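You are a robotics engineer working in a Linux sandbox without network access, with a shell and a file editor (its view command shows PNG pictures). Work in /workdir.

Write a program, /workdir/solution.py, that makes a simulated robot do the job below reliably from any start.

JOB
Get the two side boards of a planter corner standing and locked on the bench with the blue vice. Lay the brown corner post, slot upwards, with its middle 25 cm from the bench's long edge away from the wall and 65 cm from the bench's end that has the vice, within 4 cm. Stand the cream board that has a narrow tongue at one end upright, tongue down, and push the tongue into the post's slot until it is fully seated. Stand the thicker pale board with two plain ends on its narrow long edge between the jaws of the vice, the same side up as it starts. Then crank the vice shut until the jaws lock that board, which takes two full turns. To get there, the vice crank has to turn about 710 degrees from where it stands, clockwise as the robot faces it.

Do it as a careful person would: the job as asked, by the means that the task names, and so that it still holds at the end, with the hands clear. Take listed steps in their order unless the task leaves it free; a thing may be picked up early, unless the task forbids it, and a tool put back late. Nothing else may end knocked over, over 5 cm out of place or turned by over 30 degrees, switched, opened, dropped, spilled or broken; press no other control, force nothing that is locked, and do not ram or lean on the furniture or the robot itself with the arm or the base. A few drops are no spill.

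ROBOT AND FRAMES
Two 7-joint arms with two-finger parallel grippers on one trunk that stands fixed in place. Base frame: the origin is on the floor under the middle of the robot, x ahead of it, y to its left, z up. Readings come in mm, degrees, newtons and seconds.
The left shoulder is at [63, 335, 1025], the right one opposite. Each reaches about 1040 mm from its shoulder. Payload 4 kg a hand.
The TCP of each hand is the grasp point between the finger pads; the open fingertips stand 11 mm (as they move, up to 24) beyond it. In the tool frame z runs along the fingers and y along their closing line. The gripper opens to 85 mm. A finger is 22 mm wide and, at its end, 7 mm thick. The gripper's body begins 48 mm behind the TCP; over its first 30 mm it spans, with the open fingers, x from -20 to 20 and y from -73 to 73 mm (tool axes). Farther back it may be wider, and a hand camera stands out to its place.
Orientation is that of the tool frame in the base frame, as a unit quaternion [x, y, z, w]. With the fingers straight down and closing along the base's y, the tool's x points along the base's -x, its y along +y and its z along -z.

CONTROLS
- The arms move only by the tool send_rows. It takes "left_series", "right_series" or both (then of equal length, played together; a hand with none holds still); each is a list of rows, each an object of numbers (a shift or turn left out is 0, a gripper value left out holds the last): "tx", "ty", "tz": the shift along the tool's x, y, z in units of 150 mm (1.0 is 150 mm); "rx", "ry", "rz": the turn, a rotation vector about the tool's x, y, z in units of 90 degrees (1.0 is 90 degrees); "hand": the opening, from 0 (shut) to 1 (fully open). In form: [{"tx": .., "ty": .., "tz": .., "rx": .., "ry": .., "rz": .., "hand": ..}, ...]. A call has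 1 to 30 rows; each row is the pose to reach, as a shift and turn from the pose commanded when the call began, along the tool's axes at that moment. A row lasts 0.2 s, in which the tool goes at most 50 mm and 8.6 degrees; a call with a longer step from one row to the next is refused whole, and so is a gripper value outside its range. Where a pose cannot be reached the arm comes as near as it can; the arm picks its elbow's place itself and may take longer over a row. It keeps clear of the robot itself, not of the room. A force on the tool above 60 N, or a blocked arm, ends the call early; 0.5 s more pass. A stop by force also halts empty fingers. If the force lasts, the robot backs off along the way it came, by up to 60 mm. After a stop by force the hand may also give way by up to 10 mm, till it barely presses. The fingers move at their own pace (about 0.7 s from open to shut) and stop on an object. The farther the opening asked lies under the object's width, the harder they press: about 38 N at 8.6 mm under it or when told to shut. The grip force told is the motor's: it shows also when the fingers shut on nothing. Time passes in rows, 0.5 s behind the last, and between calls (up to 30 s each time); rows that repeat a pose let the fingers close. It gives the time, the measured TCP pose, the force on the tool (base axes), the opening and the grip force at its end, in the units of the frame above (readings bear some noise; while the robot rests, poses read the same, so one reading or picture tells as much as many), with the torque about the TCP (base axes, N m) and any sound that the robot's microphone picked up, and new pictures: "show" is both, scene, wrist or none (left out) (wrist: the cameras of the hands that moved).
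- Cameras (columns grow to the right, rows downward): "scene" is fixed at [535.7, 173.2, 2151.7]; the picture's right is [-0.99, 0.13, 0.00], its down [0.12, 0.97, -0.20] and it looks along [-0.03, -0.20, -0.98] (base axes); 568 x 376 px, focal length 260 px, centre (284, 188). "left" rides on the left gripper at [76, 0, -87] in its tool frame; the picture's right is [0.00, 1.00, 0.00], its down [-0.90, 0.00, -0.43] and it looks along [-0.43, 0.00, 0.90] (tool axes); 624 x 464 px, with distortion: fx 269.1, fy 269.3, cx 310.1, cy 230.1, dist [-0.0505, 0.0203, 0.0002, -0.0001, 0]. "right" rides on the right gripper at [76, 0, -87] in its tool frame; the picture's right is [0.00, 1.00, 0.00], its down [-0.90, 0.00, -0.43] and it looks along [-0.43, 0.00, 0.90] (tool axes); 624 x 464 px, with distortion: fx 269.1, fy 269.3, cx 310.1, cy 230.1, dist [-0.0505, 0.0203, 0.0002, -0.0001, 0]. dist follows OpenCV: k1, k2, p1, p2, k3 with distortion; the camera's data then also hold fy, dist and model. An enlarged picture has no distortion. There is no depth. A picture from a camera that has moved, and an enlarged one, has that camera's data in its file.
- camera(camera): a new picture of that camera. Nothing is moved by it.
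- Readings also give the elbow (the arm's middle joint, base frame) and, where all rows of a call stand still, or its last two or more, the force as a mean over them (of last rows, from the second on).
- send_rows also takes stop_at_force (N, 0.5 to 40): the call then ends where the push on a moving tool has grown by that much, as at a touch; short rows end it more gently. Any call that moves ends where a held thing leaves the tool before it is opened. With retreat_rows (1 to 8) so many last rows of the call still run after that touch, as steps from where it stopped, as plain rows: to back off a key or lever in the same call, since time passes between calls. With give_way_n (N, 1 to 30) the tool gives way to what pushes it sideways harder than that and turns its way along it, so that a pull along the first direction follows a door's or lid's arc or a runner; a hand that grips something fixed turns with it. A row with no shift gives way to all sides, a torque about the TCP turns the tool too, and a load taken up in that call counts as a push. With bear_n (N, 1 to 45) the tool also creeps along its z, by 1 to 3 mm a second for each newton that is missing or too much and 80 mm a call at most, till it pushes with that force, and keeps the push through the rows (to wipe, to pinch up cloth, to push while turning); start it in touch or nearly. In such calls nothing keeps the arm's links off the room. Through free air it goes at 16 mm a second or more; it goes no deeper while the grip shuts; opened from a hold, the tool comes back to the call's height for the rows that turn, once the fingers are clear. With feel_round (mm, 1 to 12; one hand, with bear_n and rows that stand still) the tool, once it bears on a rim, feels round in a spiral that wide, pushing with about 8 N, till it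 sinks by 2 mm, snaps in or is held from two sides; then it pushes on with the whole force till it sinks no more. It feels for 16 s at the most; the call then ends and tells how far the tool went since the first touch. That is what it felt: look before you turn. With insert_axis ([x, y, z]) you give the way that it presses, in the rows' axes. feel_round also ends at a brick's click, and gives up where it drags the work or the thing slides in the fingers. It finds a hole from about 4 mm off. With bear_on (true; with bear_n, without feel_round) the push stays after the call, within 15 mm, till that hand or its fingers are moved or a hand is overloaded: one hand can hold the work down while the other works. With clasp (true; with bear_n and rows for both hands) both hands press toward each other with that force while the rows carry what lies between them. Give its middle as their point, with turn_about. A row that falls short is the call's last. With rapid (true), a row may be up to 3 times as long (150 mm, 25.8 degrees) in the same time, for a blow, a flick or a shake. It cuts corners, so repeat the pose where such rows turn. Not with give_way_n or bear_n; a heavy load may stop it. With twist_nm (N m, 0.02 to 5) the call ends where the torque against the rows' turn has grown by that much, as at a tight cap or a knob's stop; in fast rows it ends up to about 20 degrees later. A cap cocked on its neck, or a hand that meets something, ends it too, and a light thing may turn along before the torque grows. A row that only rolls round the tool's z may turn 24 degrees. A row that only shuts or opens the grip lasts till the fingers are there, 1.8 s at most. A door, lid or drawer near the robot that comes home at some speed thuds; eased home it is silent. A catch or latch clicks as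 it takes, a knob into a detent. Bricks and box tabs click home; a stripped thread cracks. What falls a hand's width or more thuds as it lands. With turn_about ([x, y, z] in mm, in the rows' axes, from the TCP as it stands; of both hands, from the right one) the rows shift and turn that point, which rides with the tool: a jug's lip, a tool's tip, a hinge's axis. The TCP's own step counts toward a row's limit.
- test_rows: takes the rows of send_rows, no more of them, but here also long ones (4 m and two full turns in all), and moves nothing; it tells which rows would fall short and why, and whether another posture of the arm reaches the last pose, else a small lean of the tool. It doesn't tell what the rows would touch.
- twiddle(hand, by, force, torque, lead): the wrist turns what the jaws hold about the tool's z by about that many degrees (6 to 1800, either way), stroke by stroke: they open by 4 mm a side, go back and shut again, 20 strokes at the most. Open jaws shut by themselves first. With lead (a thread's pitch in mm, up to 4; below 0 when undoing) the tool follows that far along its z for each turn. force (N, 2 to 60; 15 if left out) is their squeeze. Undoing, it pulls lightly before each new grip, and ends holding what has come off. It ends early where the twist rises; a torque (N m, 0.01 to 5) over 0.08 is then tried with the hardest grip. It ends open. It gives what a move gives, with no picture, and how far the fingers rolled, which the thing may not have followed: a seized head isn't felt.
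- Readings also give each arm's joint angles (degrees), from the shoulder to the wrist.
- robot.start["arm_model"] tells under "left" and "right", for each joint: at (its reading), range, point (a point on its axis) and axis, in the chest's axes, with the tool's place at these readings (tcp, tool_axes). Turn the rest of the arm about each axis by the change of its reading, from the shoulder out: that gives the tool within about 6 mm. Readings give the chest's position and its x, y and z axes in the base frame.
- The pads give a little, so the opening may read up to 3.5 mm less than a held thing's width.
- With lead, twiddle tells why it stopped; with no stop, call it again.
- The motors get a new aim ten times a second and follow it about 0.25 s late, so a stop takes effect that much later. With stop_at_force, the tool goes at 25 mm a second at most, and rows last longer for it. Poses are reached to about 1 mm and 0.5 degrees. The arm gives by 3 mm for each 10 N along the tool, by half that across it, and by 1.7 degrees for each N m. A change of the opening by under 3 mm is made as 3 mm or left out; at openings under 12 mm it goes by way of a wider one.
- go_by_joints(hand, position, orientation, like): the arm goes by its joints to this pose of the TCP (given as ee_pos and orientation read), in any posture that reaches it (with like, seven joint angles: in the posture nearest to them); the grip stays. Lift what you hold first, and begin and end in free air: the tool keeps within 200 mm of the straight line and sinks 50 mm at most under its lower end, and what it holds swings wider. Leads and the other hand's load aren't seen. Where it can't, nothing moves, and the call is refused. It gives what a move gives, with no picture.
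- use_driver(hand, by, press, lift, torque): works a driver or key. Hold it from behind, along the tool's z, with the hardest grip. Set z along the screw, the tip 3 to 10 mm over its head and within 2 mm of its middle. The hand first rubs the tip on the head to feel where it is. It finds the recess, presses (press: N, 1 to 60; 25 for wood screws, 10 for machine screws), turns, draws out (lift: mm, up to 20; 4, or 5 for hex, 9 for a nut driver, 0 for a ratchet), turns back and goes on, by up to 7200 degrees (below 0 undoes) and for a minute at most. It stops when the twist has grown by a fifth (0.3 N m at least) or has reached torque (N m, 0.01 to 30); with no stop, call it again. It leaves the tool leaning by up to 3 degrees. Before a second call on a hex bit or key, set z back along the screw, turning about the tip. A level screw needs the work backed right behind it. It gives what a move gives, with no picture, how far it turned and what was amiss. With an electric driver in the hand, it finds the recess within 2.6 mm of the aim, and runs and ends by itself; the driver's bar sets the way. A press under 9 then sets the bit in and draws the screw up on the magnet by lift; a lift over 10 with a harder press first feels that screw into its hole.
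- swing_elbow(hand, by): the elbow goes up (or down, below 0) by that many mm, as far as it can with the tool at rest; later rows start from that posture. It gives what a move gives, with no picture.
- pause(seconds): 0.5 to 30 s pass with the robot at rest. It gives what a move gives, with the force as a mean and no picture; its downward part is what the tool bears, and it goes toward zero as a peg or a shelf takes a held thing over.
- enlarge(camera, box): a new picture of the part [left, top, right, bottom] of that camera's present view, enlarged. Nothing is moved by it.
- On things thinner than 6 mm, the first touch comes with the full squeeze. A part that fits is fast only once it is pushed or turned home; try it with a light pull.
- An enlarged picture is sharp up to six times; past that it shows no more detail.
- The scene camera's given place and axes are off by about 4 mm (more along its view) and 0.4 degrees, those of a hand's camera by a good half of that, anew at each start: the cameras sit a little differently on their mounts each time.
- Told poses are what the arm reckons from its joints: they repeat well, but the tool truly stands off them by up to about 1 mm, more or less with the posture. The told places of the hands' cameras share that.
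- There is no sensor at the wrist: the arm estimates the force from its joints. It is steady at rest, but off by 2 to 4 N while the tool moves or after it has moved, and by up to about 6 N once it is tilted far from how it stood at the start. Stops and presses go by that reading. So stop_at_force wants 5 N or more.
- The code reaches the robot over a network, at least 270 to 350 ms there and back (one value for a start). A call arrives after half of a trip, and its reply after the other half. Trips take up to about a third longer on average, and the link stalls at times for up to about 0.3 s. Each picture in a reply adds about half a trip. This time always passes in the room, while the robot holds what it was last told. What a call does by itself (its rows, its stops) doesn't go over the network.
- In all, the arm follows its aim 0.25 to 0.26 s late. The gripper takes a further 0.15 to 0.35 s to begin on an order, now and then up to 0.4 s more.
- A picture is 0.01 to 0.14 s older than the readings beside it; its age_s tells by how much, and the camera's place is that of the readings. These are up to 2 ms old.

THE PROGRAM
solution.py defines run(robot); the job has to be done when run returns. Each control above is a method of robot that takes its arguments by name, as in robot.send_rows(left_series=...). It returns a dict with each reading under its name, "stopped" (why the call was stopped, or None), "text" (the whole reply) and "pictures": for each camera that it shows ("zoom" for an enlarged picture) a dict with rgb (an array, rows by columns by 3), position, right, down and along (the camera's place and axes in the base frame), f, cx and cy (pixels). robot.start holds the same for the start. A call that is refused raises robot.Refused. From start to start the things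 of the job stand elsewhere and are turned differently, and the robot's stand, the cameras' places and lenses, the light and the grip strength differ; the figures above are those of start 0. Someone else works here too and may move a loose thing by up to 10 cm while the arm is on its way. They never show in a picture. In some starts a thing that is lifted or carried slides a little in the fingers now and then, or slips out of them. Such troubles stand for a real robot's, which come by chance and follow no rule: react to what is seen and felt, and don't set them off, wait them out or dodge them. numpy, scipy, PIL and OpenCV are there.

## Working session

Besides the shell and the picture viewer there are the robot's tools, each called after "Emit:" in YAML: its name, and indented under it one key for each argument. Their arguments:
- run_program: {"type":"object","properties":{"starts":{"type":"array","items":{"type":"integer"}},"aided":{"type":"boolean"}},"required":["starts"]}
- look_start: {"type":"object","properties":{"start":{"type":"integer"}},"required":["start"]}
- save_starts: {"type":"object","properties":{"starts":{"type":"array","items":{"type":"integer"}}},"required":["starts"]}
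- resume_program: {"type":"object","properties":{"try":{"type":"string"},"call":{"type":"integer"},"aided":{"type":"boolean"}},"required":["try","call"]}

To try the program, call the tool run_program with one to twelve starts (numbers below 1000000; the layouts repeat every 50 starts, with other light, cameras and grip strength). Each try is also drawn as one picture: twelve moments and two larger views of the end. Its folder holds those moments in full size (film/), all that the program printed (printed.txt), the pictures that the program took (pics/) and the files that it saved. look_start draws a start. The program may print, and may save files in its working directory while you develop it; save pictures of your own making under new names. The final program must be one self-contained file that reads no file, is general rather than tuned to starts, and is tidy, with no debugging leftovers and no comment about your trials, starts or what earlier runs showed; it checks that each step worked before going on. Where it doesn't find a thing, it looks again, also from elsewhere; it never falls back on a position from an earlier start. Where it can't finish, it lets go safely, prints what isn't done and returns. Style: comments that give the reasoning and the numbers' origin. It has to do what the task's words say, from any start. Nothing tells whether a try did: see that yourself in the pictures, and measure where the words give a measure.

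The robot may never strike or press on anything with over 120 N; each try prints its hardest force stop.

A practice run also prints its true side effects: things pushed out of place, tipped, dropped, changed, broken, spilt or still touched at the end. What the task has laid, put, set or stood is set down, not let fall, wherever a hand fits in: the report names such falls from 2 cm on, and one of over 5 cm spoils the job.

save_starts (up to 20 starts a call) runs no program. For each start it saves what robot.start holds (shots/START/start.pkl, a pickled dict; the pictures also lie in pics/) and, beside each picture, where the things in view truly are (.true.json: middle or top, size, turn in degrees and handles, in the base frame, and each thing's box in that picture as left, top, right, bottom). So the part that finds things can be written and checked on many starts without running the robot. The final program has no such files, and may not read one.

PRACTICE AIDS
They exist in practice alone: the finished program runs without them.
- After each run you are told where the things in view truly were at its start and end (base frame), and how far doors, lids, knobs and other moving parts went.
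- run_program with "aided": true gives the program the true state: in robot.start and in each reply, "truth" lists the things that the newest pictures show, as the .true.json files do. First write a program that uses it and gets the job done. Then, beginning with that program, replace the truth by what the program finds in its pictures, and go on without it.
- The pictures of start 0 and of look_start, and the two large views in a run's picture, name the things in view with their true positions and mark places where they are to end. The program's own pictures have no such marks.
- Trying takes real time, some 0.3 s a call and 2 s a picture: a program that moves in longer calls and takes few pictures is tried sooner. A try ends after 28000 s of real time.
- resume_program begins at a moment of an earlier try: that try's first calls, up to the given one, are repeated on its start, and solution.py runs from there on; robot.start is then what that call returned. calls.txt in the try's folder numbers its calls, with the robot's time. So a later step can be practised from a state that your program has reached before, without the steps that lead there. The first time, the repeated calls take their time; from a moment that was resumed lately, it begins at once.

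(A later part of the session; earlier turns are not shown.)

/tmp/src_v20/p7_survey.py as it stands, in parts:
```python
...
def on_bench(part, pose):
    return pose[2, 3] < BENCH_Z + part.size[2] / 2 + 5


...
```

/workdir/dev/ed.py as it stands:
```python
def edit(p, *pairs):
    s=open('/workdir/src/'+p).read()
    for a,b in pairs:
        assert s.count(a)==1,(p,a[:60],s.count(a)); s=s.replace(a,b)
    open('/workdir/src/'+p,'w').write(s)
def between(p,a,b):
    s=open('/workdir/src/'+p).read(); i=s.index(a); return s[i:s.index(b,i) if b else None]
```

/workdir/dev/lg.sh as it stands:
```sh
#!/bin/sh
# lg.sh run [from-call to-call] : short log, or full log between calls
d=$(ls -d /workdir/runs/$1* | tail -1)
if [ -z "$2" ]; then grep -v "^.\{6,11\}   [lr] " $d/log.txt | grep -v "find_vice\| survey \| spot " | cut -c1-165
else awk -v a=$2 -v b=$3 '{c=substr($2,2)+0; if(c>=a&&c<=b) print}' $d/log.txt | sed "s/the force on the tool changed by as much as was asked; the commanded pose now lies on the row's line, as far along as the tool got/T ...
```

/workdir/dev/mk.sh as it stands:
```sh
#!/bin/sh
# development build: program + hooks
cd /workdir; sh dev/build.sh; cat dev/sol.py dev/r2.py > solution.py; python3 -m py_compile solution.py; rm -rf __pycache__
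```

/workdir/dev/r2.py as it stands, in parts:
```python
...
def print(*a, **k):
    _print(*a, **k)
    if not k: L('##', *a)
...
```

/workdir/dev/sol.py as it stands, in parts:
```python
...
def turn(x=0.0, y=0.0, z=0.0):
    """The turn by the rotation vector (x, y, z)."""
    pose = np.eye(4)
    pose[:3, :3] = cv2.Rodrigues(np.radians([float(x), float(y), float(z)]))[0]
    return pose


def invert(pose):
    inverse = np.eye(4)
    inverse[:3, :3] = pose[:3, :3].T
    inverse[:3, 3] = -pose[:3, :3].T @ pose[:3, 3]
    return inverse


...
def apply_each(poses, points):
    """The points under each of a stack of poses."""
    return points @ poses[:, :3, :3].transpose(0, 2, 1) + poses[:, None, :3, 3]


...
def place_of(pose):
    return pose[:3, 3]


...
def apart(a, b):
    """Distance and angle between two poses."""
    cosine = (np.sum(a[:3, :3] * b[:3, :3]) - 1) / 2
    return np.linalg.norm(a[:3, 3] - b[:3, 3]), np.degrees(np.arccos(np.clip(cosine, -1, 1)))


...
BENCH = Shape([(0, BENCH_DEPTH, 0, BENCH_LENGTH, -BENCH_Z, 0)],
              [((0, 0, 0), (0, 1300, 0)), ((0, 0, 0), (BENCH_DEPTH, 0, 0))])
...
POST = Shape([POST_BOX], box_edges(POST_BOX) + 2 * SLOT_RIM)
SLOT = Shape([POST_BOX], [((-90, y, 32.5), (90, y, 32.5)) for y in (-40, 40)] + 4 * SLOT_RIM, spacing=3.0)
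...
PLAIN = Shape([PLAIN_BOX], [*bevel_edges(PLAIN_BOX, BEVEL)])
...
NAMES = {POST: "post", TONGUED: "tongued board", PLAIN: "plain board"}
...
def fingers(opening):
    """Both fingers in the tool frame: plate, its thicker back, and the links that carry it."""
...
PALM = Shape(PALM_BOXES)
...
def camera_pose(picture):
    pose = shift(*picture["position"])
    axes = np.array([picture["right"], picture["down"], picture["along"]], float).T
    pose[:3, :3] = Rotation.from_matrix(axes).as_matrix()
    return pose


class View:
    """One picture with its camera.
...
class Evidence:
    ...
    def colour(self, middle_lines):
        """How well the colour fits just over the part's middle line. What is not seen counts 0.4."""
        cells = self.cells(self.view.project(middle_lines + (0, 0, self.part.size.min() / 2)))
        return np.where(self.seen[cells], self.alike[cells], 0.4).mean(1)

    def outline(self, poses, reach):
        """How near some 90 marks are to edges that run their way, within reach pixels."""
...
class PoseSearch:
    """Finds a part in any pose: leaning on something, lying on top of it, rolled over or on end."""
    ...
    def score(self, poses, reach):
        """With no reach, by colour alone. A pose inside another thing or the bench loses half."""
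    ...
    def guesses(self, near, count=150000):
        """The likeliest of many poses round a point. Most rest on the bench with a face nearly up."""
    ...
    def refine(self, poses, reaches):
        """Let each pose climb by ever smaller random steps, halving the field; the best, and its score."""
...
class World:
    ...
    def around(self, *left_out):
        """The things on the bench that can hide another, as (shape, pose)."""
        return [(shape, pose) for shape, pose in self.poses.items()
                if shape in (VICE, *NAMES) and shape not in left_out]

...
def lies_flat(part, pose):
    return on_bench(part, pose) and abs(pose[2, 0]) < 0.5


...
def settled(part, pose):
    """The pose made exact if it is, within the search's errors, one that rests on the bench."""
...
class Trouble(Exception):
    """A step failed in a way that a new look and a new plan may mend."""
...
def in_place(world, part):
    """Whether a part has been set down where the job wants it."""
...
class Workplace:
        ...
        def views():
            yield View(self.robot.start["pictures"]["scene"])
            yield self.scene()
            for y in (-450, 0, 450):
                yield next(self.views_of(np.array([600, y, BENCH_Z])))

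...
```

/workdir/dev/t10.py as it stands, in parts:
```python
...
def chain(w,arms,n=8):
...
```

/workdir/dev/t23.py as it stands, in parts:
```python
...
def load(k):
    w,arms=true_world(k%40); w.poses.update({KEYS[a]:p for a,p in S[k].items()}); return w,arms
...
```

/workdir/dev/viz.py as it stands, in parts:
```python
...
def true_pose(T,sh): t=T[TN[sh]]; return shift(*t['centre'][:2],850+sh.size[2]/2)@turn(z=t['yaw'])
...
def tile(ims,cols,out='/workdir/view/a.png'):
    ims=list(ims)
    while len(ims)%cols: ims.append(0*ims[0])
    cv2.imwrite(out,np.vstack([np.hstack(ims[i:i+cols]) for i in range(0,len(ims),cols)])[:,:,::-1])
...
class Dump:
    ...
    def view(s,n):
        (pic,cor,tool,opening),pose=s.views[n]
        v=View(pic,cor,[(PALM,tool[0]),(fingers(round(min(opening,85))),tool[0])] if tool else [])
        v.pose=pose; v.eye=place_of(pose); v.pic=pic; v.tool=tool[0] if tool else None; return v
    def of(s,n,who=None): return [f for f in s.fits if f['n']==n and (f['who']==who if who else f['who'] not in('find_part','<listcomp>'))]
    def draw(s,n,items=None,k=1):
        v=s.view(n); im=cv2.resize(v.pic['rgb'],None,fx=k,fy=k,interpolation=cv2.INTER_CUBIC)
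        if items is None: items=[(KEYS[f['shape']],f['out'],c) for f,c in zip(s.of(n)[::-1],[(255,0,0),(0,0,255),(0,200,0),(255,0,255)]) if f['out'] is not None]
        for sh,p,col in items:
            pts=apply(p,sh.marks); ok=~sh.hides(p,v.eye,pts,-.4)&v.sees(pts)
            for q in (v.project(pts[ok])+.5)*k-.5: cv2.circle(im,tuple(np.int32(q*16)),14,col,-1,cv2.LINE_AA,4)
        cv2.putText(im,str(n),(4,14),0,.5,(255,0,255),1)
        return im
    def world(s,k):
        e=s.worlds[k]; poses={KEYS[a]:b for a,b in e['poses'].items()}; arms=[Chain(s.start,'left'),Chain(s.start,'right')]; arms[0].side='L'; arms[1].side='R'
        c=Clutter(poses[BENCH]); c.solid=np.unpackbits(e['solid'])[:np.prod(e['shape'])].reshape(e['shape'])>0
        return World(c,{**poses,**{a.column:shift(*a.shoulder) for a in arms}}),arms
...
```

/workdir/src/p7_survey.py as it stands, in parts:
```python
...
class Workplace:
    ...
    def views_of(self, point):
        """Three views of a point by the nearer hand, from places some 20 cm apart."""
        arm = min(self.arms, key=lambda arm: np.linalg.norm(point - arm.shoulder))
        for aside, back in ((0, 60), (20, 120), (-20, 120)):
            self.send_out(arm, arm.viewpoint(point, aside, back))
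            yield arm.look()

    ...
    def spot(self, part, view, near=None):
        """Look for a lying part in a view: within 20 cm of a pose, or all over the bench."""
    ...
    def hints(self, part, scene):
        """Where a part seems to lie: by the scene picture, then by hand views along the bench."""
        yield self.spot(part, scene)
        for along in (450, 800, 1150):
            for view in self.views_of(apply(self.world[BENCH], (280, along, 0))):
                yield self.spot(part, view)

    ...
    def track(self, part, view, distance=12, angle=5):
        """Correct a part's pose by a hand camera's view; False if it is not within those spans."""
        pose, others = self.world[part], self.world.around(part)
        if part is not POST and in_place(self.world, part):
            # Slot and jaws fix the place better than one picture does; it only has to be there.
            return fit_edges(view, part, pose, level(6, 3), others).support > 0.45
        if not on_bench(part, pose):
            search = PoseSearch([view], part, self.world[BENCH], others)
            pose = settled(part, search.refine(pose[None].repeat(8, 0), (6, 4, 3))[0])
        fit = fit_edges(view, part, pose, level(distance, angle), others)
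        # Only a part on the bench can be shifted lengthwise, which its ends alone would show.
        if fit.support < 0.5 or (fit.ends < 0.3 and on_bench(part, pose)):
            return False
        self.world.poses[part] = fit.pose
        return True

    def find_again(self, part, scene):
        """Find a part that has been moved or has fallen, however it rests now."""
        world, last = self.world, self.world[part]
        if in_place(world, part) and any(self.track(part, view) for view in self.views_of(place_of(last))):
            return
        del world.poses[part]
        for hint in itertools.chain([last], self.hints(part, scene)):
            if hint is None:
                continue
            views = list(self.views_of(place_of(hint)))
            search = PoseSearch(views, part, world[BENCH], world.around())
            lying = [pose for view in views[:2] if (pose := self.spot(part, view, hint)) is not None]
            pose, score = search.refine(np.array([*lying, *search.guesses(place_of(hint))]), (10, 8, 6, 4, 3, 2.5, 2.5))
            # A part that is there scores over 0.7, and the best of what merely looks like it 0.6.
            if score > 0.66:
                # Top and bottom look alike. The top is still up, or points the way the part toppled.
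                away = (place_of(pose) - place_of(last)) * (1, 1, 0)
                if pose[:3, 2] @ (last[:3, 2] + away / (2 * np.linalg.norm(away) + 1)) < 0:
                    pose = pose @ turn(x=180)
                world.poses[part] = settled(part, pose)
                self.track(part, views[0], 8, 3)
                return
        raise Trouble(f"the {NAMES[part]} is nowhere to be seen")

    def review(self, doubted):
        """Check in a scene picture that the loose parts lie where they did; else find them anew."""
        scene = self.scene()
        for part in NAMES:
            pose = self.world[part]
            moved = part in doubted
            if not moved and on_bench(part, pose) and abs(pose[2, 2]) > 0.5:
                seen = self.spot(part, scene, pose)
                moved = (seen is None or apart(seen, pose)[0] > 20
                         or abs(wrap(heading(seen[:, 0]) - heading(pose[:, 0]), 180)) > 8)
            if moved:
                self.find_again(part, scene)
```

```bash
cd /workdir/dev; sh lg.sh 028_start54 185 263 | grep -v "spot\|'hand'" | cut -c1-170 | tail -52; echo; sh lg.sh 028_start57 115 135 | cut -c1-220 | grep " l 1[0-9]\|##\|hand"
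```

```text
  549 c185   r 16   [585.3 -20.  994.8] F [ 1.1  0.3 -0.2] w 0.0 24.9 HELD doo [ 23 -50 123] z872 t90 stopped in row 7 (right hand): the held thing left the tool; the com
  549 c185 ## Trying again: the right hand was stopped (stopped in row 7 (right hand): the held thing left the tool; the commanded pose is now the measured one).
  553 c187   r 5   [ 585.6  -20.2 1059.6] F [-1.9 -0.1 -0.9] w 60.1 0.0  
  555 c188   r 6   [ 559.9  -35.7 1219.4] F [-0.4 -0.8  0.9] w 60.1 0.0  
  579 c197 fit 46 track plain sup 0.97 ends 0.94 by [ 0.  -0.   0.4] [ 0. -0. -0.] err [1.3 0.1 0.5] yaw -13.9 tilt 90/90.0
  579 c197 PLAN plbR1.4 t-90 x1 l-90 h68 END 56s
  619 c199   r 30 feel  [ 537.1  -25.9 1070.4] F [ 0.  -1.   0.6] w 85.1 0.1  
  623 c200   r 17 feel  [536.9 -26.9 986.3] F [-0.6  1.7  0.5] w 85.1 0.0  
  623 c201 fit 49 track plain sup 0.80 ends 0.95 by [-0.9 -0.   0.4] [-0.   0.1  0. ] err [0.9 0.9 0.5] yaw -13.8 tilt 90/90.0
  628 c204   r 10 feel  [536.3 -15.3 943. ] F [-0.3 -1.7  4.1] w 85.1 0.0  
  628 c205 fit 50 track plain sup 0.77 ends nan by [-0.  -0.   0.1] [-0.  0.  0.] err [0.7 0.9 0.5] yaw -13.8 tilt 90/90.0
  633 c206   r 15 feel  [535.1   2.6 878.7] F [0.3 0.1 3. ] w 85.1 0.0  
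  636 c208   r 5   [536.2   2.  946.9] F [ 0.9  0.1 -4.1] w 70.0 30.4 HELD doo [-1  0  6] z941 t90 
  641 c209   r 16   [ 666.7  -36.1 1014.6] F [-1.3  0.8 -0.8] w 70.0 30.5 HELD doo [34  0  5] z981 t90 
  643 c210   r 13 feel  [ 666.4  -36.1 1014.5] F [-0.5  0.8 -0.4] w 70.0 30.5 HELD doo [34 -1  4] z981 t90 stopped in row 3 (right hand): TOUCH
  647 c212   r 8   [ 596.3   42.9 1043.2] F [-0.7 -1.1 -2.3] w 85.1 0.0  
  648 c214 fit 51 track plain sup 0.66 ends 0.01 by [ 0.  16.2  0. ] [-0.7 -0.   0. ] err [-0.5  1.3  0. ] yaw 88.8 tilt 90/90.0
  648 c214 ## Trying again: the plain board is not where it was.
  650 c215   r 5   [ 551.8   86.1 1059.3] F [ 0.3 -1.  -2.1] w 85.1 0.0  
  653 c216   r 12   [ 504.3   44.5 1220.9] F [1.5 1.9 1.3] w 85.1 0.0  
  778 c261 ## Giving up: the plain board is nowhere to be seen.
  780 c263 ## Not done: stand the plain board in the vice, lock the vice.

  324 c115   l 12   [ 358.2 -286.4  843.5] F [  2.8 -12.1  -0.4] w 23.2 43.6 HELD doo [-244  -24   15] z935 t0 
  327 c116   l 12   [ 357.2 -194.5  921.8] F [ 1.3 -6.7 -0.8] w 23.5 43.7 HELD doo [-201  -85  110] z935 t0 
  331 c117   l 12   [ 358.2 -270.  1019. ] F [-0.1 -0.2 -2.3] w 23.5 43.6 HELD doo [-171   18  171] z935 t0 stopped in row 12 (left hand): the held thing left the tool; the commanded pose is now the m
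  331 c117 ## Trying again: the hand lost the crank after 355 degrees.
  332 c118   l 1  {'hand': 0.7058823529411765} [ 358.2 -270.  1019.1] F [ 0.2  0.3 -0.2] w 60.0 0.0  
  338 c121   l 1  {'hand': 1.0} [ 305.3 -195.8 1219.3] F [-0.9 -0.5 -0.2] w 85.2 0.1  
  365 c130   l 13 feel  [ 360.6 -266.1 1013.3] F [ 1.3  1.  -0.5] w 85.2 0.1  
  367 c131   l 1  {'hand': 0.0} [ 360.6 -267.1 1015.1] F [ 1.9 -1.3  2.9] w 23.5 44.0 HELD doo [-174   43  159] z935 t0 
  371 c132   l 12   [ 360.3 -361.8  946. ] F [0.3 0.  7.8] w 23.5 43.7 HELD doo [-224   70   59] z935 t0 
  374 c133   l 12   [ 359.6 -291.2  845.3] F [ 0.5 -5.6  1.2] w 23.2 44.0 HELD doo [-242  -48   29] z935 t0 
  377 c134   l 12   [ 359.4 -191.6  911.6] F [-1.3  0.7 -4.8] w 24.0 44.1 HELD doo [-197  -84  131] z935 t0 
  380 c135   l 10   [ 360.2 -243.6 1011.5] F [-2.7 12.3  0.8] w 23.5 44.0 HELD doo [-176   20  176] z935 t0 
```

View /workdir/runs/028_start54/film.png

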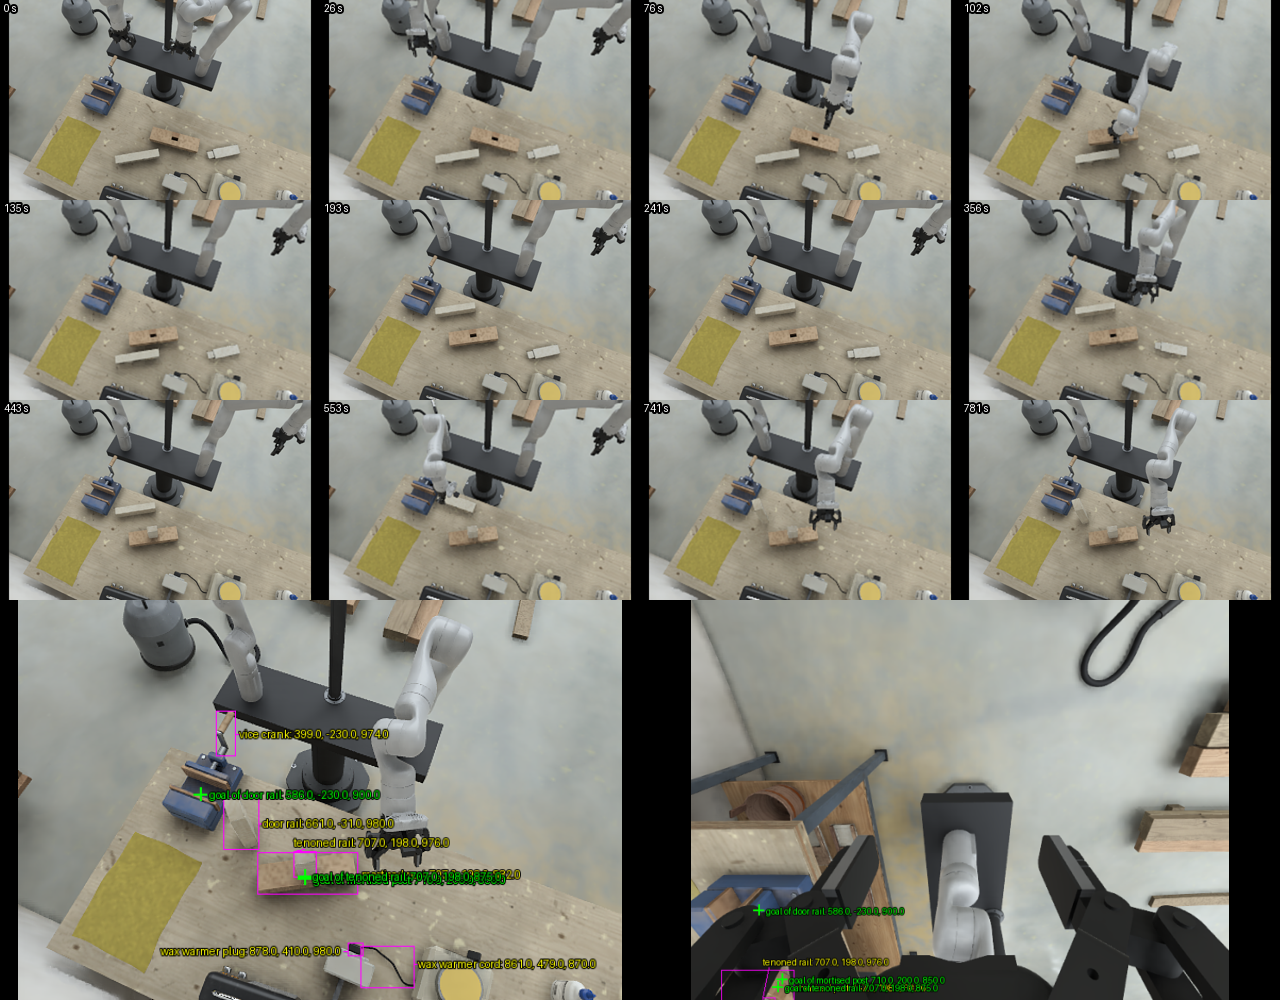

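```bash
cd /workdir/dev; cat > t34.py <<'EOF'
from viz import *
D=Dump('028_start54'); w,arms=D.world(-1); print(sorted(D.views)[-22:])
f=D.of(51)[0]; true=f['out']; others=w.around(PLAIN)
ns=[n for n in sorted(D.views) if n>52][:2]; views=[D.view(n) for n in ns]; print(ns)
S=PoseSearch(views,PLAIN,w[BENCH],others)
for r in (0,12,6,2.5): print(r,S.score(true[None],r))
print([ (e.colour(apply_each(true[None],np.outer(np.linspace(-0.4,0.4,7),(260,0,0)))),e.outline(true[None],2.5)) for e in S.evidence])
p,s=S.refine(true[None].repeat(4,0),(4,3,2.5,2.5)); print('from true',s,apart(p,true))
g=S.guesses(place_of(true)); p2,s=S.refine(g,(10,8,6,4,3,2.5,2.5)); print('search',s,apart(p2,true))
tile([D.draw(51),*[D.draw(n,[(PLAIN,true,(255,0,0)),(PLAIN,p2,(0,0,255))]) for n in ns],np.uint8(S.evidence[0].alike[...,None].repeat(3,2)*255)],2)
EOF
python3 t34.py
```

```text
[43, 44, 45, 46, 47, 49, 50, 51, 52, 53, 54, 56, 57, 58, 59, 61, 62, 63, 64, 65, 66, 67]
[53, 54]
0 [0.2]
12 [0.8]
6 [0.7]
2.5 [0.5]
[(array([0.6]), array([0.5])), (array([0.4]), array([0.6]))]
from true 0.7095478020021748 (np.float64(1.3813858027652635), np.float64(1.2668654655540295))
search 0.7122707726301902 (np.float64(1.5629392491631657), np.float64(179.58100052477107))
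```

View /workdir/view/a.png

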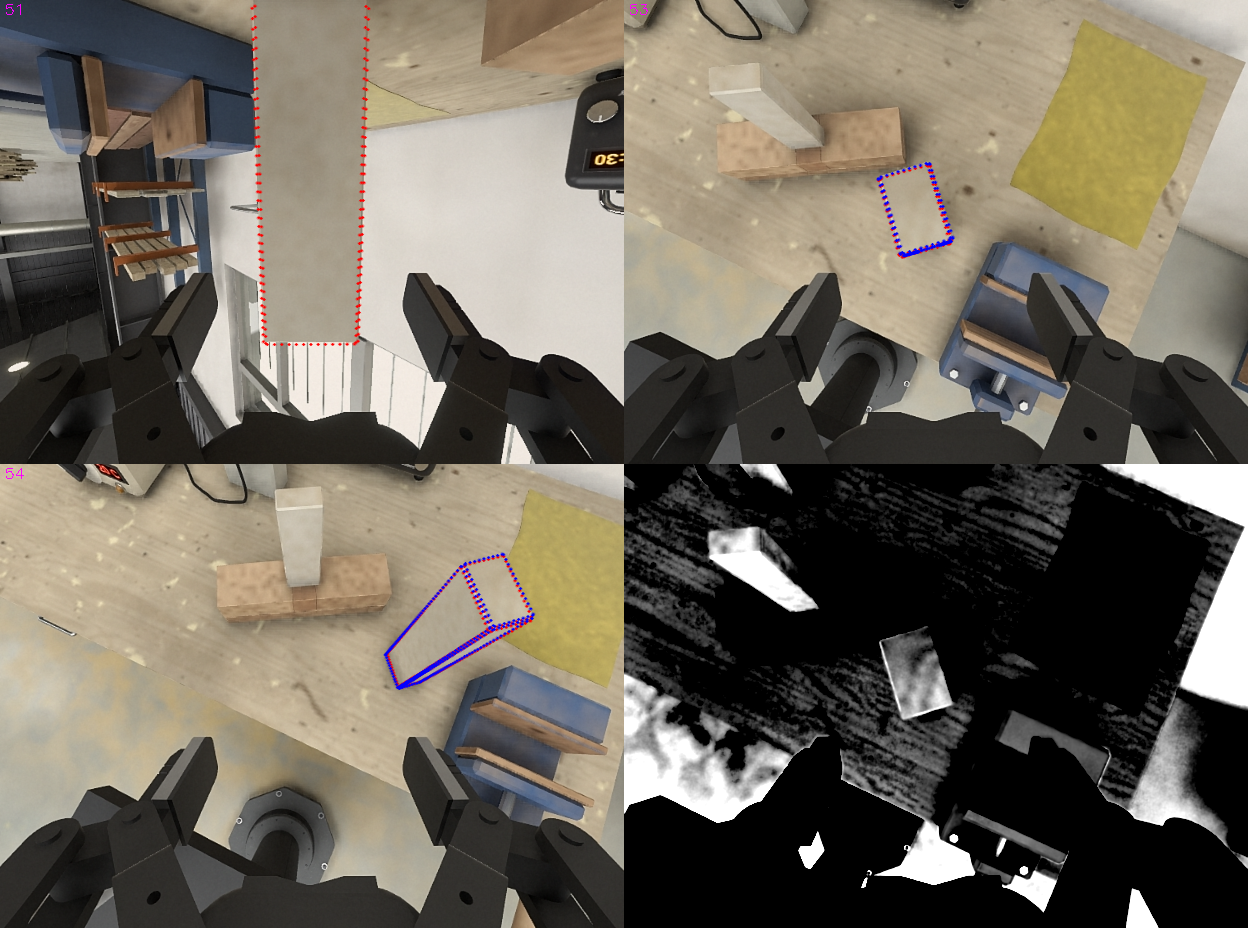

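```bash
cd /workdir/dev; ls ../runs/028_start54/pics | sed -n '100,118p' | tr '\n' ' '; cat >> t34.py <<'EOF'
import json,glob
fs=sorted(glob.glob(D.path+'/pics/*.png'))
k=[i for i,f in enumerate(fs) if np.array_equal(cv2.imread(f)[:,:,::-1],views[1].pic['rgb'])][0]
j=json.load(open(fs[k+1][:-3]+'json')); print(fs[k+1],list(j))
pic=dict(views[1].pic); pic.update({a:j[a] for a in ('position','right','down','along')}); pic['rgb']=cv2.imread(fs[k+1])[:,:,::-1].copy()
cor=D.views[54][0][1]; tool=camera_pose(pic)@invert(camera_pose(views[1].pic))@views[1].tool
v3=View(pic,cor,[(PALM,tool),(fingers(85),tool)])
S=PoseSearch([*views,v3],PLAIN,w[BENCH],others)
p,s=S.refine(true[None].repeat(4,0),(4,3,2.5,2.5)); print('from true',s,apart(p,true))
print([ (float(e.colour(apply_each(p[None],np.outer(np.linspace(-0.4,0.4,7),(260,0,0))))[0].round(2)),float(e.outline(p[None],2.5)[0].round(2))) for e in S.evidence])
S=PoseSearch([*views,v3],PLAIN,w[BENCH],others)
g=S.guesses(place_of(f['pose'])); p2,s=S.refine(g,(10,8,6,4,3,2.5,2.5)); print('search',s,apart(p2,true),p2.round(2).tolist())
EOF
python3 t34.py | tail -4
```

```text
230_right.png 232_right.json 232_right.png 237_right.json 237_right.png 241_right.json 241_right.png 251_right.json 251_right.png 256_scene.json 256_scene.png 258_right.json 258_right.png 260_right.json 260_right.png 262_right.json 262_right.png 266_left.json 266_left.png /workdir/runs/028_start54/pics/262_right.png ['position', 'right', 'down', 'along', 'f', 'cx', 'cy', 'fy', 'dist', 'model', 'age_s']
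from true 0.6334807613372487 (np.float64(1.2030952062025504), np.float64(2.043816458380947))
[(0.58, 0.85), (0.42, 0.7), (0.16, 0.66)]
search 0.6550450975557277 (np.float64(1.7172507776943782), np.float64(179.93265837947283)) [[-0.0, -0.67, 0.74, 662.1], [-0.0, 0.74, 0.67, -29.99], [-1.0, -0.0, -0.0, 980.54], [0.0, 0.0, 0.0, 1.0]]
```

```bash
cd /workdir/dev; cat > /tmp/e.py <<'EOF'
import sys; sys.path.insert(0,'/workdir/dev')
from ed import *
old=between('p7_survey.py','    def find_again(','    def review(')
edit('p7_survey.py',
('(fit.ends < 0.3 and on_bench(part, pose))','(fit.ends < 0.3 and lies_flat(part, pose))'),
('# Only a part on the bench can be shifted lengthwise','# Only a part that lies flat can be shifted lengthwise'),
(old,'''    def search_round(self, part, hint):
        """The part's likeliest pose near a hint, however it rests: its score, the pose, and a view of it."""
        views = list(self.views_of(place_of(hint)))
        search = PoseSearch(views, part, self.world[BENCH], self.world.around(part))
        lying = [pose for view in views[:2] if (pose := self.spot(part, view, hint)) is not None]
        pose, score = search.refine(np.array([*lying, *search.guesses(place_of(hint))]), (10, 8, 6, 4, 3, 2.5, 2.5))
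        return score, pose, views[0]

    def find_again(self, part, scene):
        """Find a part that has been moved or has fallen."""
        last = self.world[part]
        if in_place(self.world, part) and any(self.track(part, view) for view in self.views_of(place_of(last))):
            return
        del self.world.poses[part]
        # A part mostly scores over 0.7, and the best of what merely looks like it 0.6. A score in
        # between counts only once the whole bench has shown nothing better.
        found = []
        for hint in itertools.chain([last], self.hints(part, scene)):
            if hint is not None:
                found.append(self.search_round(part, hint))
                if found[-1][0] > 0.66:
                    break
        score, pose, view = max(found, key=lambda each: each[0])
        if score < 0.58:
            raise Trouble(f"the {NAMES[part]} is nowhere to be seen")
        # Top and bottom look alike. The top is still up, or points the way the part toppled.
        away = (place_of(pose) - place_of(last)) * (1, 1, 0)
        if pose[:3, 2] @ (last[:3, 2] + away / (2 * np.linalg.norm(away) + 1)) < 0:
            pose = pose @ turn(x=180)
        self.world.poses[part] = settled(part, pose)
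        self.track(part, view, 8, 3)

'''))
EOF
python3 /tmp/e.py; sh mk.sh; sh lg.sh 028_start53 135 250 | grep -v "spot\|'hand'" | cut -c1-175 | sed -n '/PLAN toSR1.7/,/not go down/p' | grep -v "track\|c1[89][0-9]   [lr]"
```

```text
(no output)
```

```bash
cd /workdir/dev; sh lg.sh 028_start53 | grep -n "PLAN\|##" | cut -c1-120; sh lg.sh 028_start53 0 400 | sed -n '/PLAN toSR1.7/,/## Trying again: the slot/p' | tail -14 | cut -c1-175; echo;  sh lg.sh 028_start53 0 400 | sed -n '/PLAN toSR1.3/,/## Trying again: the tongue/p' | tail -n +10 | cut -c1-165 | head -48
```

```text
1:   53 c13 PLAN plbL4.5 t-45 x8 h60 15s
5:  125 c36 PLAN pobL4.9 t-30 x1 h0 11s
8:  171 c49 ## Trying again: the left hand was stopped (stopped in row 5 (left hand): the held thing left the tool; the 
10:  202 c64 PLAN pobL4.9 t-30 x1 h0 9s
14:  277 c86 PLAN tobL6.1 t0 x30 h30 5s
18:  340 c108 PLAN toSR1.7 t25 x-14 h130 1s
31:  412 c140 ## Trying again: the slot is not to be seen under the tongue.
34:  461 c159 PLAN tobL0.7 t0 x0 h0 1s
38:  541 c180 PLAN toSR1.3 t25 x-14 h131 1s
61:  641 c230 ## Trying again: the tongue does not go down into the slot.
64:  685 c247 PLAN toSR1.5 t35 x-15 h137 1s
74:  776 c277 PLAN plVR1.6 t-30 x5 h60 1s
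78:  835 c299 PLAN crank left 0.6 [0.42, -0.31, -0.85] 2s
79:  910 c330 ## The job is done.
  392 c130   r 21 {'stop_at_force': 18.95}  [ 744.1   77.2 1026.6] F [-0.7  0.8 -1.3] w 56.0 38.9 HELD ten [ 3  0 24] z1014 t89 stopped in row 8 (right hand): TOUCH
  394 c131   r 2   [ 744.5   77.8 1034.4] F [-1.2  1.4 -3.8] w 56.0 38.4 HELD ten [ 3  0 24] z1022 t88 
  395 c132   r 1 feel  [ 742.7   76.1 1035.9] F [-0.6  0.9 -3.5] w 56.0 38.5 HELD ten [ 3  0 25] z1023 t89 
  395 c133 fit 30 see_held tongued sup 0.69 ends 0.69 by [ 0.1 -0.   0.1] [ 0.  -1.6  0. ] err [-0.8 -1.6 -1.6] yaw -12.8 tilt 89/88.8
  395 c133 fit 30 see_slot slot sup 0.79 ends nan by [0. 0. 0.] [0.  0.  0.1] err [-3.2 -5.2  0.5] yaw -1.7 tilt 0/0.0
  399 c134   r 24 {'stop_at_force': 19.25}  [ 741.9   75.2 1025.9] F [-0.9  1.5  0.3] w 56.0 38.0 HELD ten [ 3  0 24] z1014 t89 stopped in row 11 (right hand): TOUCH
  401 c135   r 21 {'stop_at_force': 19.0}  [ 741.8   76.2 1025.6] F [ 0.   1.2 -1.8] w 56.0 38.2 HELD ten [ 3 -1 23] z1014 t88 stopped in row 9 (right hand): TOUCH
  402 c136   r 2   [ 742.5   76.1 1034.1] F [ 1.   2.4 -3.8] w 56.0 38.0 HELD ten [ 3  1 24] z1022 t88 
  403 c137   r 1 feel  [ 742.5   75.2 1034.6] F [ 0.8  2.  -4.1] w 56.0 37.7 HELD ten [ 2  1 24] z1023 t88 
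  403 c138 fit 31 see_held tongued sup 0.72 ends 0.73 by [ 0.1 -0.   0.4] [ 0.  -2.4  0. ] err [-0.9 -1.8 -2.5] yaw 7.1 tilt 88/87.6
  403 c138 fit 31 see_slot slot sup 0.33 ends nan by [-0.   2.4  0. ] [0.  0.  1.2] err [-4.4 -7.2  0.5] yaw -0.5 tilt 0/0.0
  408 c139   r 17   [570.1 -83.  928.2] F [0.8 1.8 1.4] w 56.0 38.6 HELD ten [ 3  0 23] z909 t4 
  412 c140   r 16 feel  [570.4 -82.9 884.6] F [ 1.2 -0.1  0.3] w 56.0 38.3 HELD ten [ 3  1 23] z865 t0 stopped in row 12 (right hand): TOUCH
  412 c140 ## Trying again: the slot is not to be seen under the tongue.

  574 c191 fit 43 track tongued sup 0.74 ends 0.67 by [-1.4 -1.   0. ] [ 0.   0.  -0.2] err [ 0.6 -1.5  0. ] yaw 0.3 tilt 0/0.0
  576 c192   r 3   [570.8 -36.9 926.7] F [ 0.3  1.7 -2.9] w 56.0 38.4 HELD ten [ 3  0 23] z907 t0 
  580 c193   r 16   [ 748.2   83.1 1056.4] F [ 1.4  0.5 -4.1] w 56.0 38.9 HELD ten [ 2  0 29] z1042 t88 
  580 c194 fit 44 see_held tongued sup 0.75 ends 0.69 by [ 2.4  0.  -6.3] [-0.  -2.1  0. ] err [ 0.2 -1.9 -1.6] yaw 1.7 tilt 88/87.7
  582 c195   r 2   [ 742.8   79.8 1055.2] F [ 0.7  0.9 -3.6] w 56.0 38.7 HELD ten [ 2  0 29] z1042 t91 
  583 c196   r 4 feel  [ 744.3   77.7 1035.3] F [ 0.2  0.6 -1.5] w 56.0 38.7 HELD ten [ 2  0 29] z1022 t91 
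  583 c197 fit 45 see_held tongued sup 0.74 ends 0.74 by [ 0.1 -0.  -0.1] [-0.   0.9 -0. ] err [-0.3 -1.1 -2.1] yaw -29.2 tilt 91/89.1
  583 c197 fit 45 see_slot slot sup 0.73 ends 0.54 by [-1.5  7.   0. ] [ 0.   0.  -1.4] err [-2.8 -5.1  0.5] yaw -1.5 tilt 0/0.0
  585 c198   r 2 feel  [ 740.8   73.9 1038.9] F [ 0.   0.2 -3.1] w 56.0 38.7 HELD ten [ 2  0 29] z1025 t90 
  585 c199 fit 46 see_held tongued sup 0.74 ends 0.74 by [-0.  -0.  -0.1] [-0.  -0.3  0. ] err [-0.4 -0.8 -2.2] yaw 21.3 tilt 90/89.7
  585 c199 fit 46 see_slot slot sup 0.77 ends 0.63 by [-0.6  0.2  0. ] [ 0.   0.  -0.2] err [-2.3 -5.6  0.5] yaw -1.7 tilt 0/0.0
  589 c200   r 25 {'stop_at_force': 19.35}  [ 741.3   72.2 1027.8] F [0.7 2.5 1.5] w 56.0 39.0 HELD ten [ 3  0 29] z1014 t90 stopped in row 12 (right hand): TOUCH
  592 c201   r 21 {'stop_at_force': 19.5}  [ 741.5   72.2 1027.8] F [0.5 3.5 1.4] w 56.0 38.6 HELD ten [ 3  0 29] z1014 t89 stopped in row 8 (right hand): TOUCH
  593 c202   r 2   [ 742.7   72.6 1036. ] F [ 1.2  1.  -3.4] w 56.0 39.1 HELD ten [ 3  0 29] z1022 t88 
  594 c203   r 1 feel  [ 740.3   70.6 1036.1] F [-0.2  0.7 -2. ] w 56.0 39.0 HELD ten [ 3  0 28] z1022 t89 
  594 c204 fit 47 see_held tongued sup 0.68 ends 0.76 by [ 1.4 -0.   0.2] [ 0.  -0.3  0. ] err [-0.1 -1.6 -3.1] yaw 8.3 tilt 89/90.0
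  594 c204 fit 47 see_slot slot sup 0.81 ends nan by [0.  0.2 0. ] [0.  0.  0.4] err [-2.5 -5.7  0.5] yaw -1.3 tilt 0/0.0
  595 c205   r 1 feel  [ 741.8   73.  1039.9] F [-0.1  0.2 -2.7] w 56.0 38.7 HELD ten [ 3  0 29] z1026 t89 
  595 c206 fit 48 see_held tongued sup 0.67 ends 0.79 by [ 0.2 -0.  -0.4] [-0.  -0.1  0. ] err [-0.1 -1.1 -3.9] yaw 9.8 tilt 89/89.8
  595 c206 fit 48 see_slot slot sup 0.84 ends 0.95 by [ 0.1 -0.4  0. ] [ 0.   0.  -0.4] err [-2.4 -5.3  0.5] yaw -1.7 tilt 0/0.0
  600 c207   r 25 {'stop_at_force': 19.35}  [ 740.5   71.6 1027.5] F [-0.4  1.1 -1.9] w 56.0 37.9 HELD ten [ 3  0 29] z1014 t88 stopped in row 14 (right hand): TOUCH
  602 c208   r 21 {'stop_at_force': 18.95}  [ 740.6   71.2 1027.6] F [ 0.   1.7 -3.2] w 56.0 38.4 HELD ten [ 3  0 29] z1014 t88 stopped in row 8 (right hand): TOUCH
  604 c209   r 2   [ 740.9   71.3 1036.7] F [-0.1 -0.6 -4.9] w 56.0 38.6 HELD ten [ 3  0 28] z1023 t87 
  605 c210   r 1 feel  [ 740.7   70.6 1038.6] F [ 0.7  0.8 -4.3] w 56.0 38.9 HELD ten [ 3  0 29] z1025 t88 
  605 c211 fit 49 see_held tongued sup 0.70 ends 0.69 by [-1.2 -0.   0.7] [ 0.  -2.5  0. ] err [-0.5 -1.1 -2.7] yaw 7.4 tilt 88/87.7
  605 c211 fit 49 see_slot slot sup 0.79 ends nan by [0. 0. 0.] [0. 0. 0.] err [-2.4 -5.4  0.5] yaw -1.7 tilt 0/0.0
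  606 c212   r 1 feel  [ 741.1   71.9 1037.6] F [-0.9  1.5 -4.1] w 56.0 38.0 HELD ten [ 3  0 29] z1025 t90 
  606 c213 fit 50 see_held tongued sup 0.66 ends 0.69 by [ 0.  -0.  -0.2] [-0.   0.2 -0. ] err [-0.3 -1.  -2.7] yaw 29.5 tilt 90/90.0
  606 c213 fit 50 see_slot slot sup 0.71 ends 0.48 by [-0.1  0.7  0. ] [ 0.  0. -0.] err [-2.7 -6.   0.5] yaw -1.8 tilt 0/0.0
  610 c214   r 25 {'stop_at_force': 19.0}  [ 741.7   74.4 1026.5] F [-1.  1. -2.] w 56.0 38.6 HELD ten [ 3  0 28] z1014 t89 stopped in row 13 (right hand): TOUCH
  613 c215   r 21 {'stop_at_force': 19.3}  [ 741.2   74.1 1026.5] F [1.  1.7 0.4] w 56.0 38.6 HELD ten [ 3  0 29] z1014 t89 stopped in row 7 (right hand): TOUCH
  614 c216   r 2   [ 741.6   73.4 1035. ] F [ 0.3  0.4 -3. ] w 56.0 38.3 HELD ten [ 3  0 28] z1022 t88 
  615 c217   r 1 feel  [ 740.2   70.2 1036.1] F [ 1.8  1.9 -3.6] w 56.0 38.9 HELD ten [ 3  0 29] z1023 t89 
  615 c218 fit 51 see_held tongued sup 0.74 ends 0.73 by [ 0.  -0.   0.4] [ 0.  -1.9  0. ] err [-0.6 -1.2 -3.1] yaw 7.2 tilt 89/88.4
  615 c218 fit 51 see_slot slot sup 0.78 ends nan by [ 0. -0.  0.] [ 0.   0.  -0.1] err [-2.7 -6.   0.5] yaw -1.8 tilt 0/0.0
  617 c219   r 1 feel  [ 740.7   72.6 1036.4] F [ 0.4  1.4 -2.4] w 56.0 38.5 HELD ten [ 3 -1 28] z1024 t90 
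  617 c220 fit 52 see_held tongued sup 0.76 ends 0.76 by [-0.1 -0.  -0. ] [0.  0.2 0. ] err [-1.  -0.3 -1.9] yaw -63.8 tilt 90/89.8
  617 c220 fit 52 see_slot slot sup 0.74 ends 0.96 by [ 0.5 -0.5  0. ] [0.  0.  1.2] err [-2.8 -5.3  0.5] yaw -0.6 tilt 0/0.0
  620 c221   r 25 {'stop_at_force': 19.25}  [ 743.3   71.9 1025.9] F [-0.1  1.8 -1.7] w 56.0 38.2 HELD ten [ 3 -1 28] z1014 t90 stopped in row 12 (right hand): TOUCH
  623 c222   r 21 {'stop_at_force': 19.1}  [ 743.5   71.1 1026. ] F [-0.5 -0.8 -0.8] w 56.0 38.4 HELD ten [ 3 -1 28] z1014 t90 stopped in row 8 (right hand): TOUCH
  624 c223   r 2   [ 743.7   70.8 1034.5] F [-0.7  0.1 -3.1] w 56.0 38.8 HELD ten [ 3  0 29] z1022 t89 
  625 c224   r 1 feel  [ 740.5   71.6 1035.1] F [-0.5  0.4 -3.5] w 56.0 38.4 HELD ten [ 3  0 29] z1023 t89 
  625 c225 fit 53 see_held tongued sup 0.69 ends 0.73 by [ 0.1 -0.  -0.1] [ 0.  -0.5 -0. ] err [-0.8 -1.1 -2.5] yaw 25.3 tilt 89/89.3
  625 c225 fit 53 see_slot slot sup 0.77 ends 0.44 by [0.5 0.9 0. ] [ 0.   0.  -1.2] err [-3.7 -5.8  0.5] yaw -1.8 tilt 0/0.0
  629 c226   r 25 {'stop_at_force': 19.2}  [ 738.3   72.8 1025.7] F [-0.6  0.2 -1.3] w 56.0 38.1 HELD ten [ 3 -1 28] z1014 t90 stopped in row 12 (right hand): TOUCH
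  632 c227   r 21 {'stop_at_force': 19.05}  [ 737.9   72.8 1025.6] F [ 1.2  0.8 -1.2] w 56.0 38.6 HELD ten [ 3  0 27] z1014 t89 stopped in row 8 (right hand): TOUCH
  633 c228   r 2   [ 737.6   73.3 1033.6] F [ 0.5  0.7 -5.5] w 56.0 39.0 HELD ten [ 3  0 28] z1022 t89 
  638 c229   r 18   [570.3 -36.9 927.6] F [ 0.2  1.8 -2.1] w 56.0 38.2 HELD ten [ 3  0 28] z904 t8 
```

```bash
cd /workdir/dev; cat > t35.py <<'EOF'
from viz import *
D=Dump('028_start53'); ims=[]
for n in (45,48):
    f=D.of(n,'see_slot')[0]; T=f['truth']; true=true_pose(T,POST); print(n,(invert(true)@f['pose'])[:3,3],(invert(true)@f['out'])[:3,3])
    ims+= [D.draw(n,[]),D.draw(n,[(SLOT,f['out'],(255,0,0)),(SLOT,true,(0,0,255))])]
tile(ims,2)
EOF
python3 t35.py; grep see_slot ../runs/028_start53/log.txt | cut -c1-140 | sed -n '1,4p;16,30p'
```

```text
45 [-1.4  1.2  0. ] [ 0.2 -5.8  0. ]
48 [ 0.7 -6.2  0. ] [ 0.6 -5.8  0. ]
  384 c126 fit 28 see_slot slot sup 0.74 ends 0.54 by [-0.1  7.2  0. ] [ 0.   0.  -1.5] err [-2.9 -5.   0.5] yaw -1.6 tilt 0/0.0
  386 c128 fit 29 see_slot slot sup 0.86 ends 0.96 by [0.1 0.3 0. ] [ 0.   0.  -0.2] err [-3.1 -5.2  0.5] yaw -1.8 tilt 0/0.0
  395 c133 fit 30 see_slot slot sup 0.79 ends nan by [0. 0. 0.] [0.  0.  0.1] err [-3.2 -5.2  0.5] yaw -1.7 tilt 0/0.0
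  403 c138 fit 31 see_slot slot sup 0.33 ends nan by [-0.   2.4  0. ] [0.  0.  1.2] err [-4.4 -7.2  0.5] yaw -0.5 tilt 0/0.0
```

View /workdir/view/a.png

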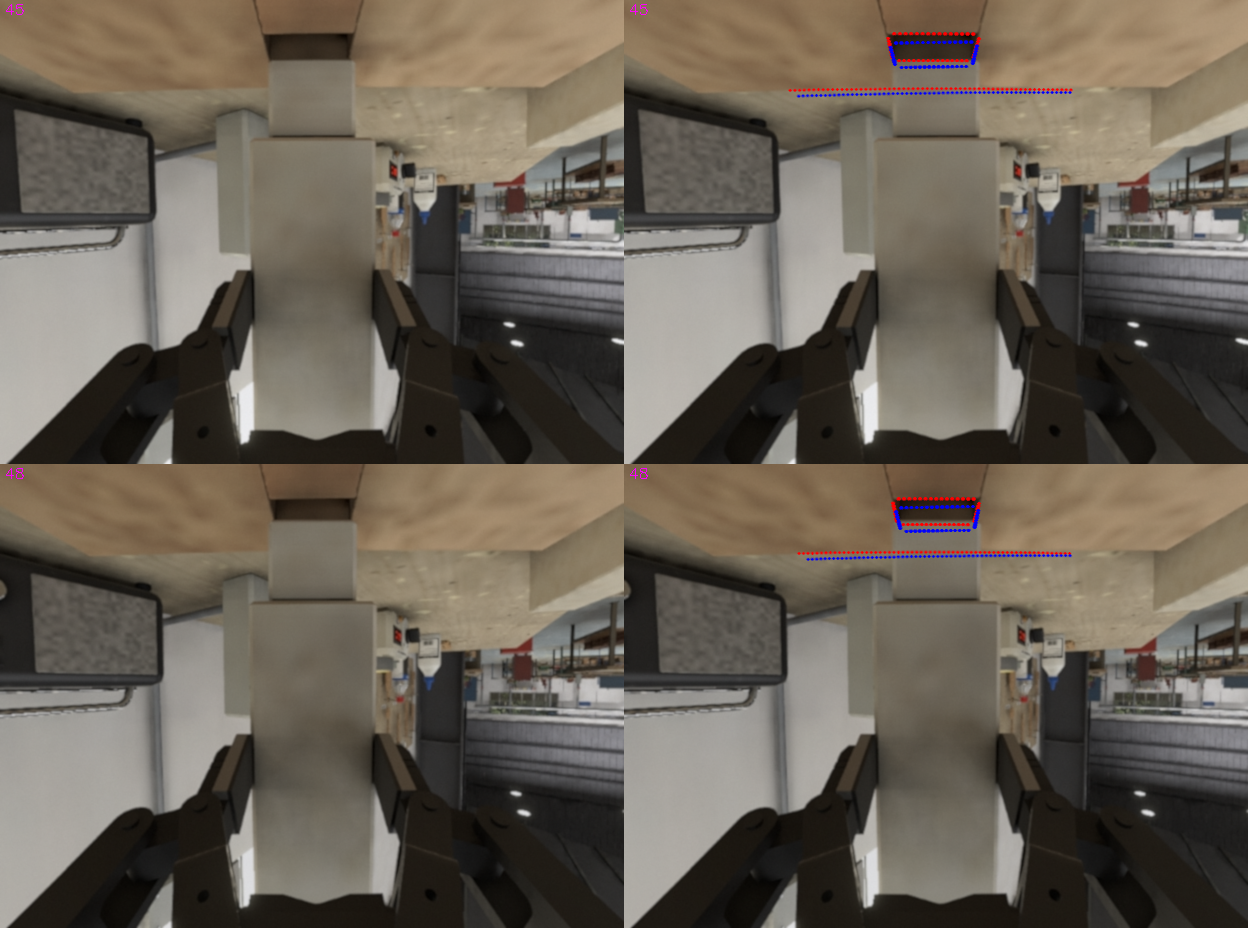

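```bash
cd /workdir; ls; wc -l src/*; cat dev/build.sh dev/mk.sh; ls tries 2>/dev/null | tail -15
```

```text
dev
pics
runs
shots
solution.py
src
start0
view
   15 src/p0_head.py
  167 src/p1_geom.py
   84 src/p2_things.py
  383 src/p3_vision.py
  121 src/p4_world.py
  256 src/p5_arm.py
  526 src/p6_plan.py
  186 src/p7_survey.py
  282 src/p8_job.py
 2020 total
#!/bin/sh
cd /workdir/src; cat p*.py > ../dev/sol.py
#!/bin/sh
# development build: program + hooks
cd /workdir; sh dev/build.sh; cat dev/sol.py dev/r2.py > solution.py; python3 -m py_compile solution.py; rm -rf __pycache__
```

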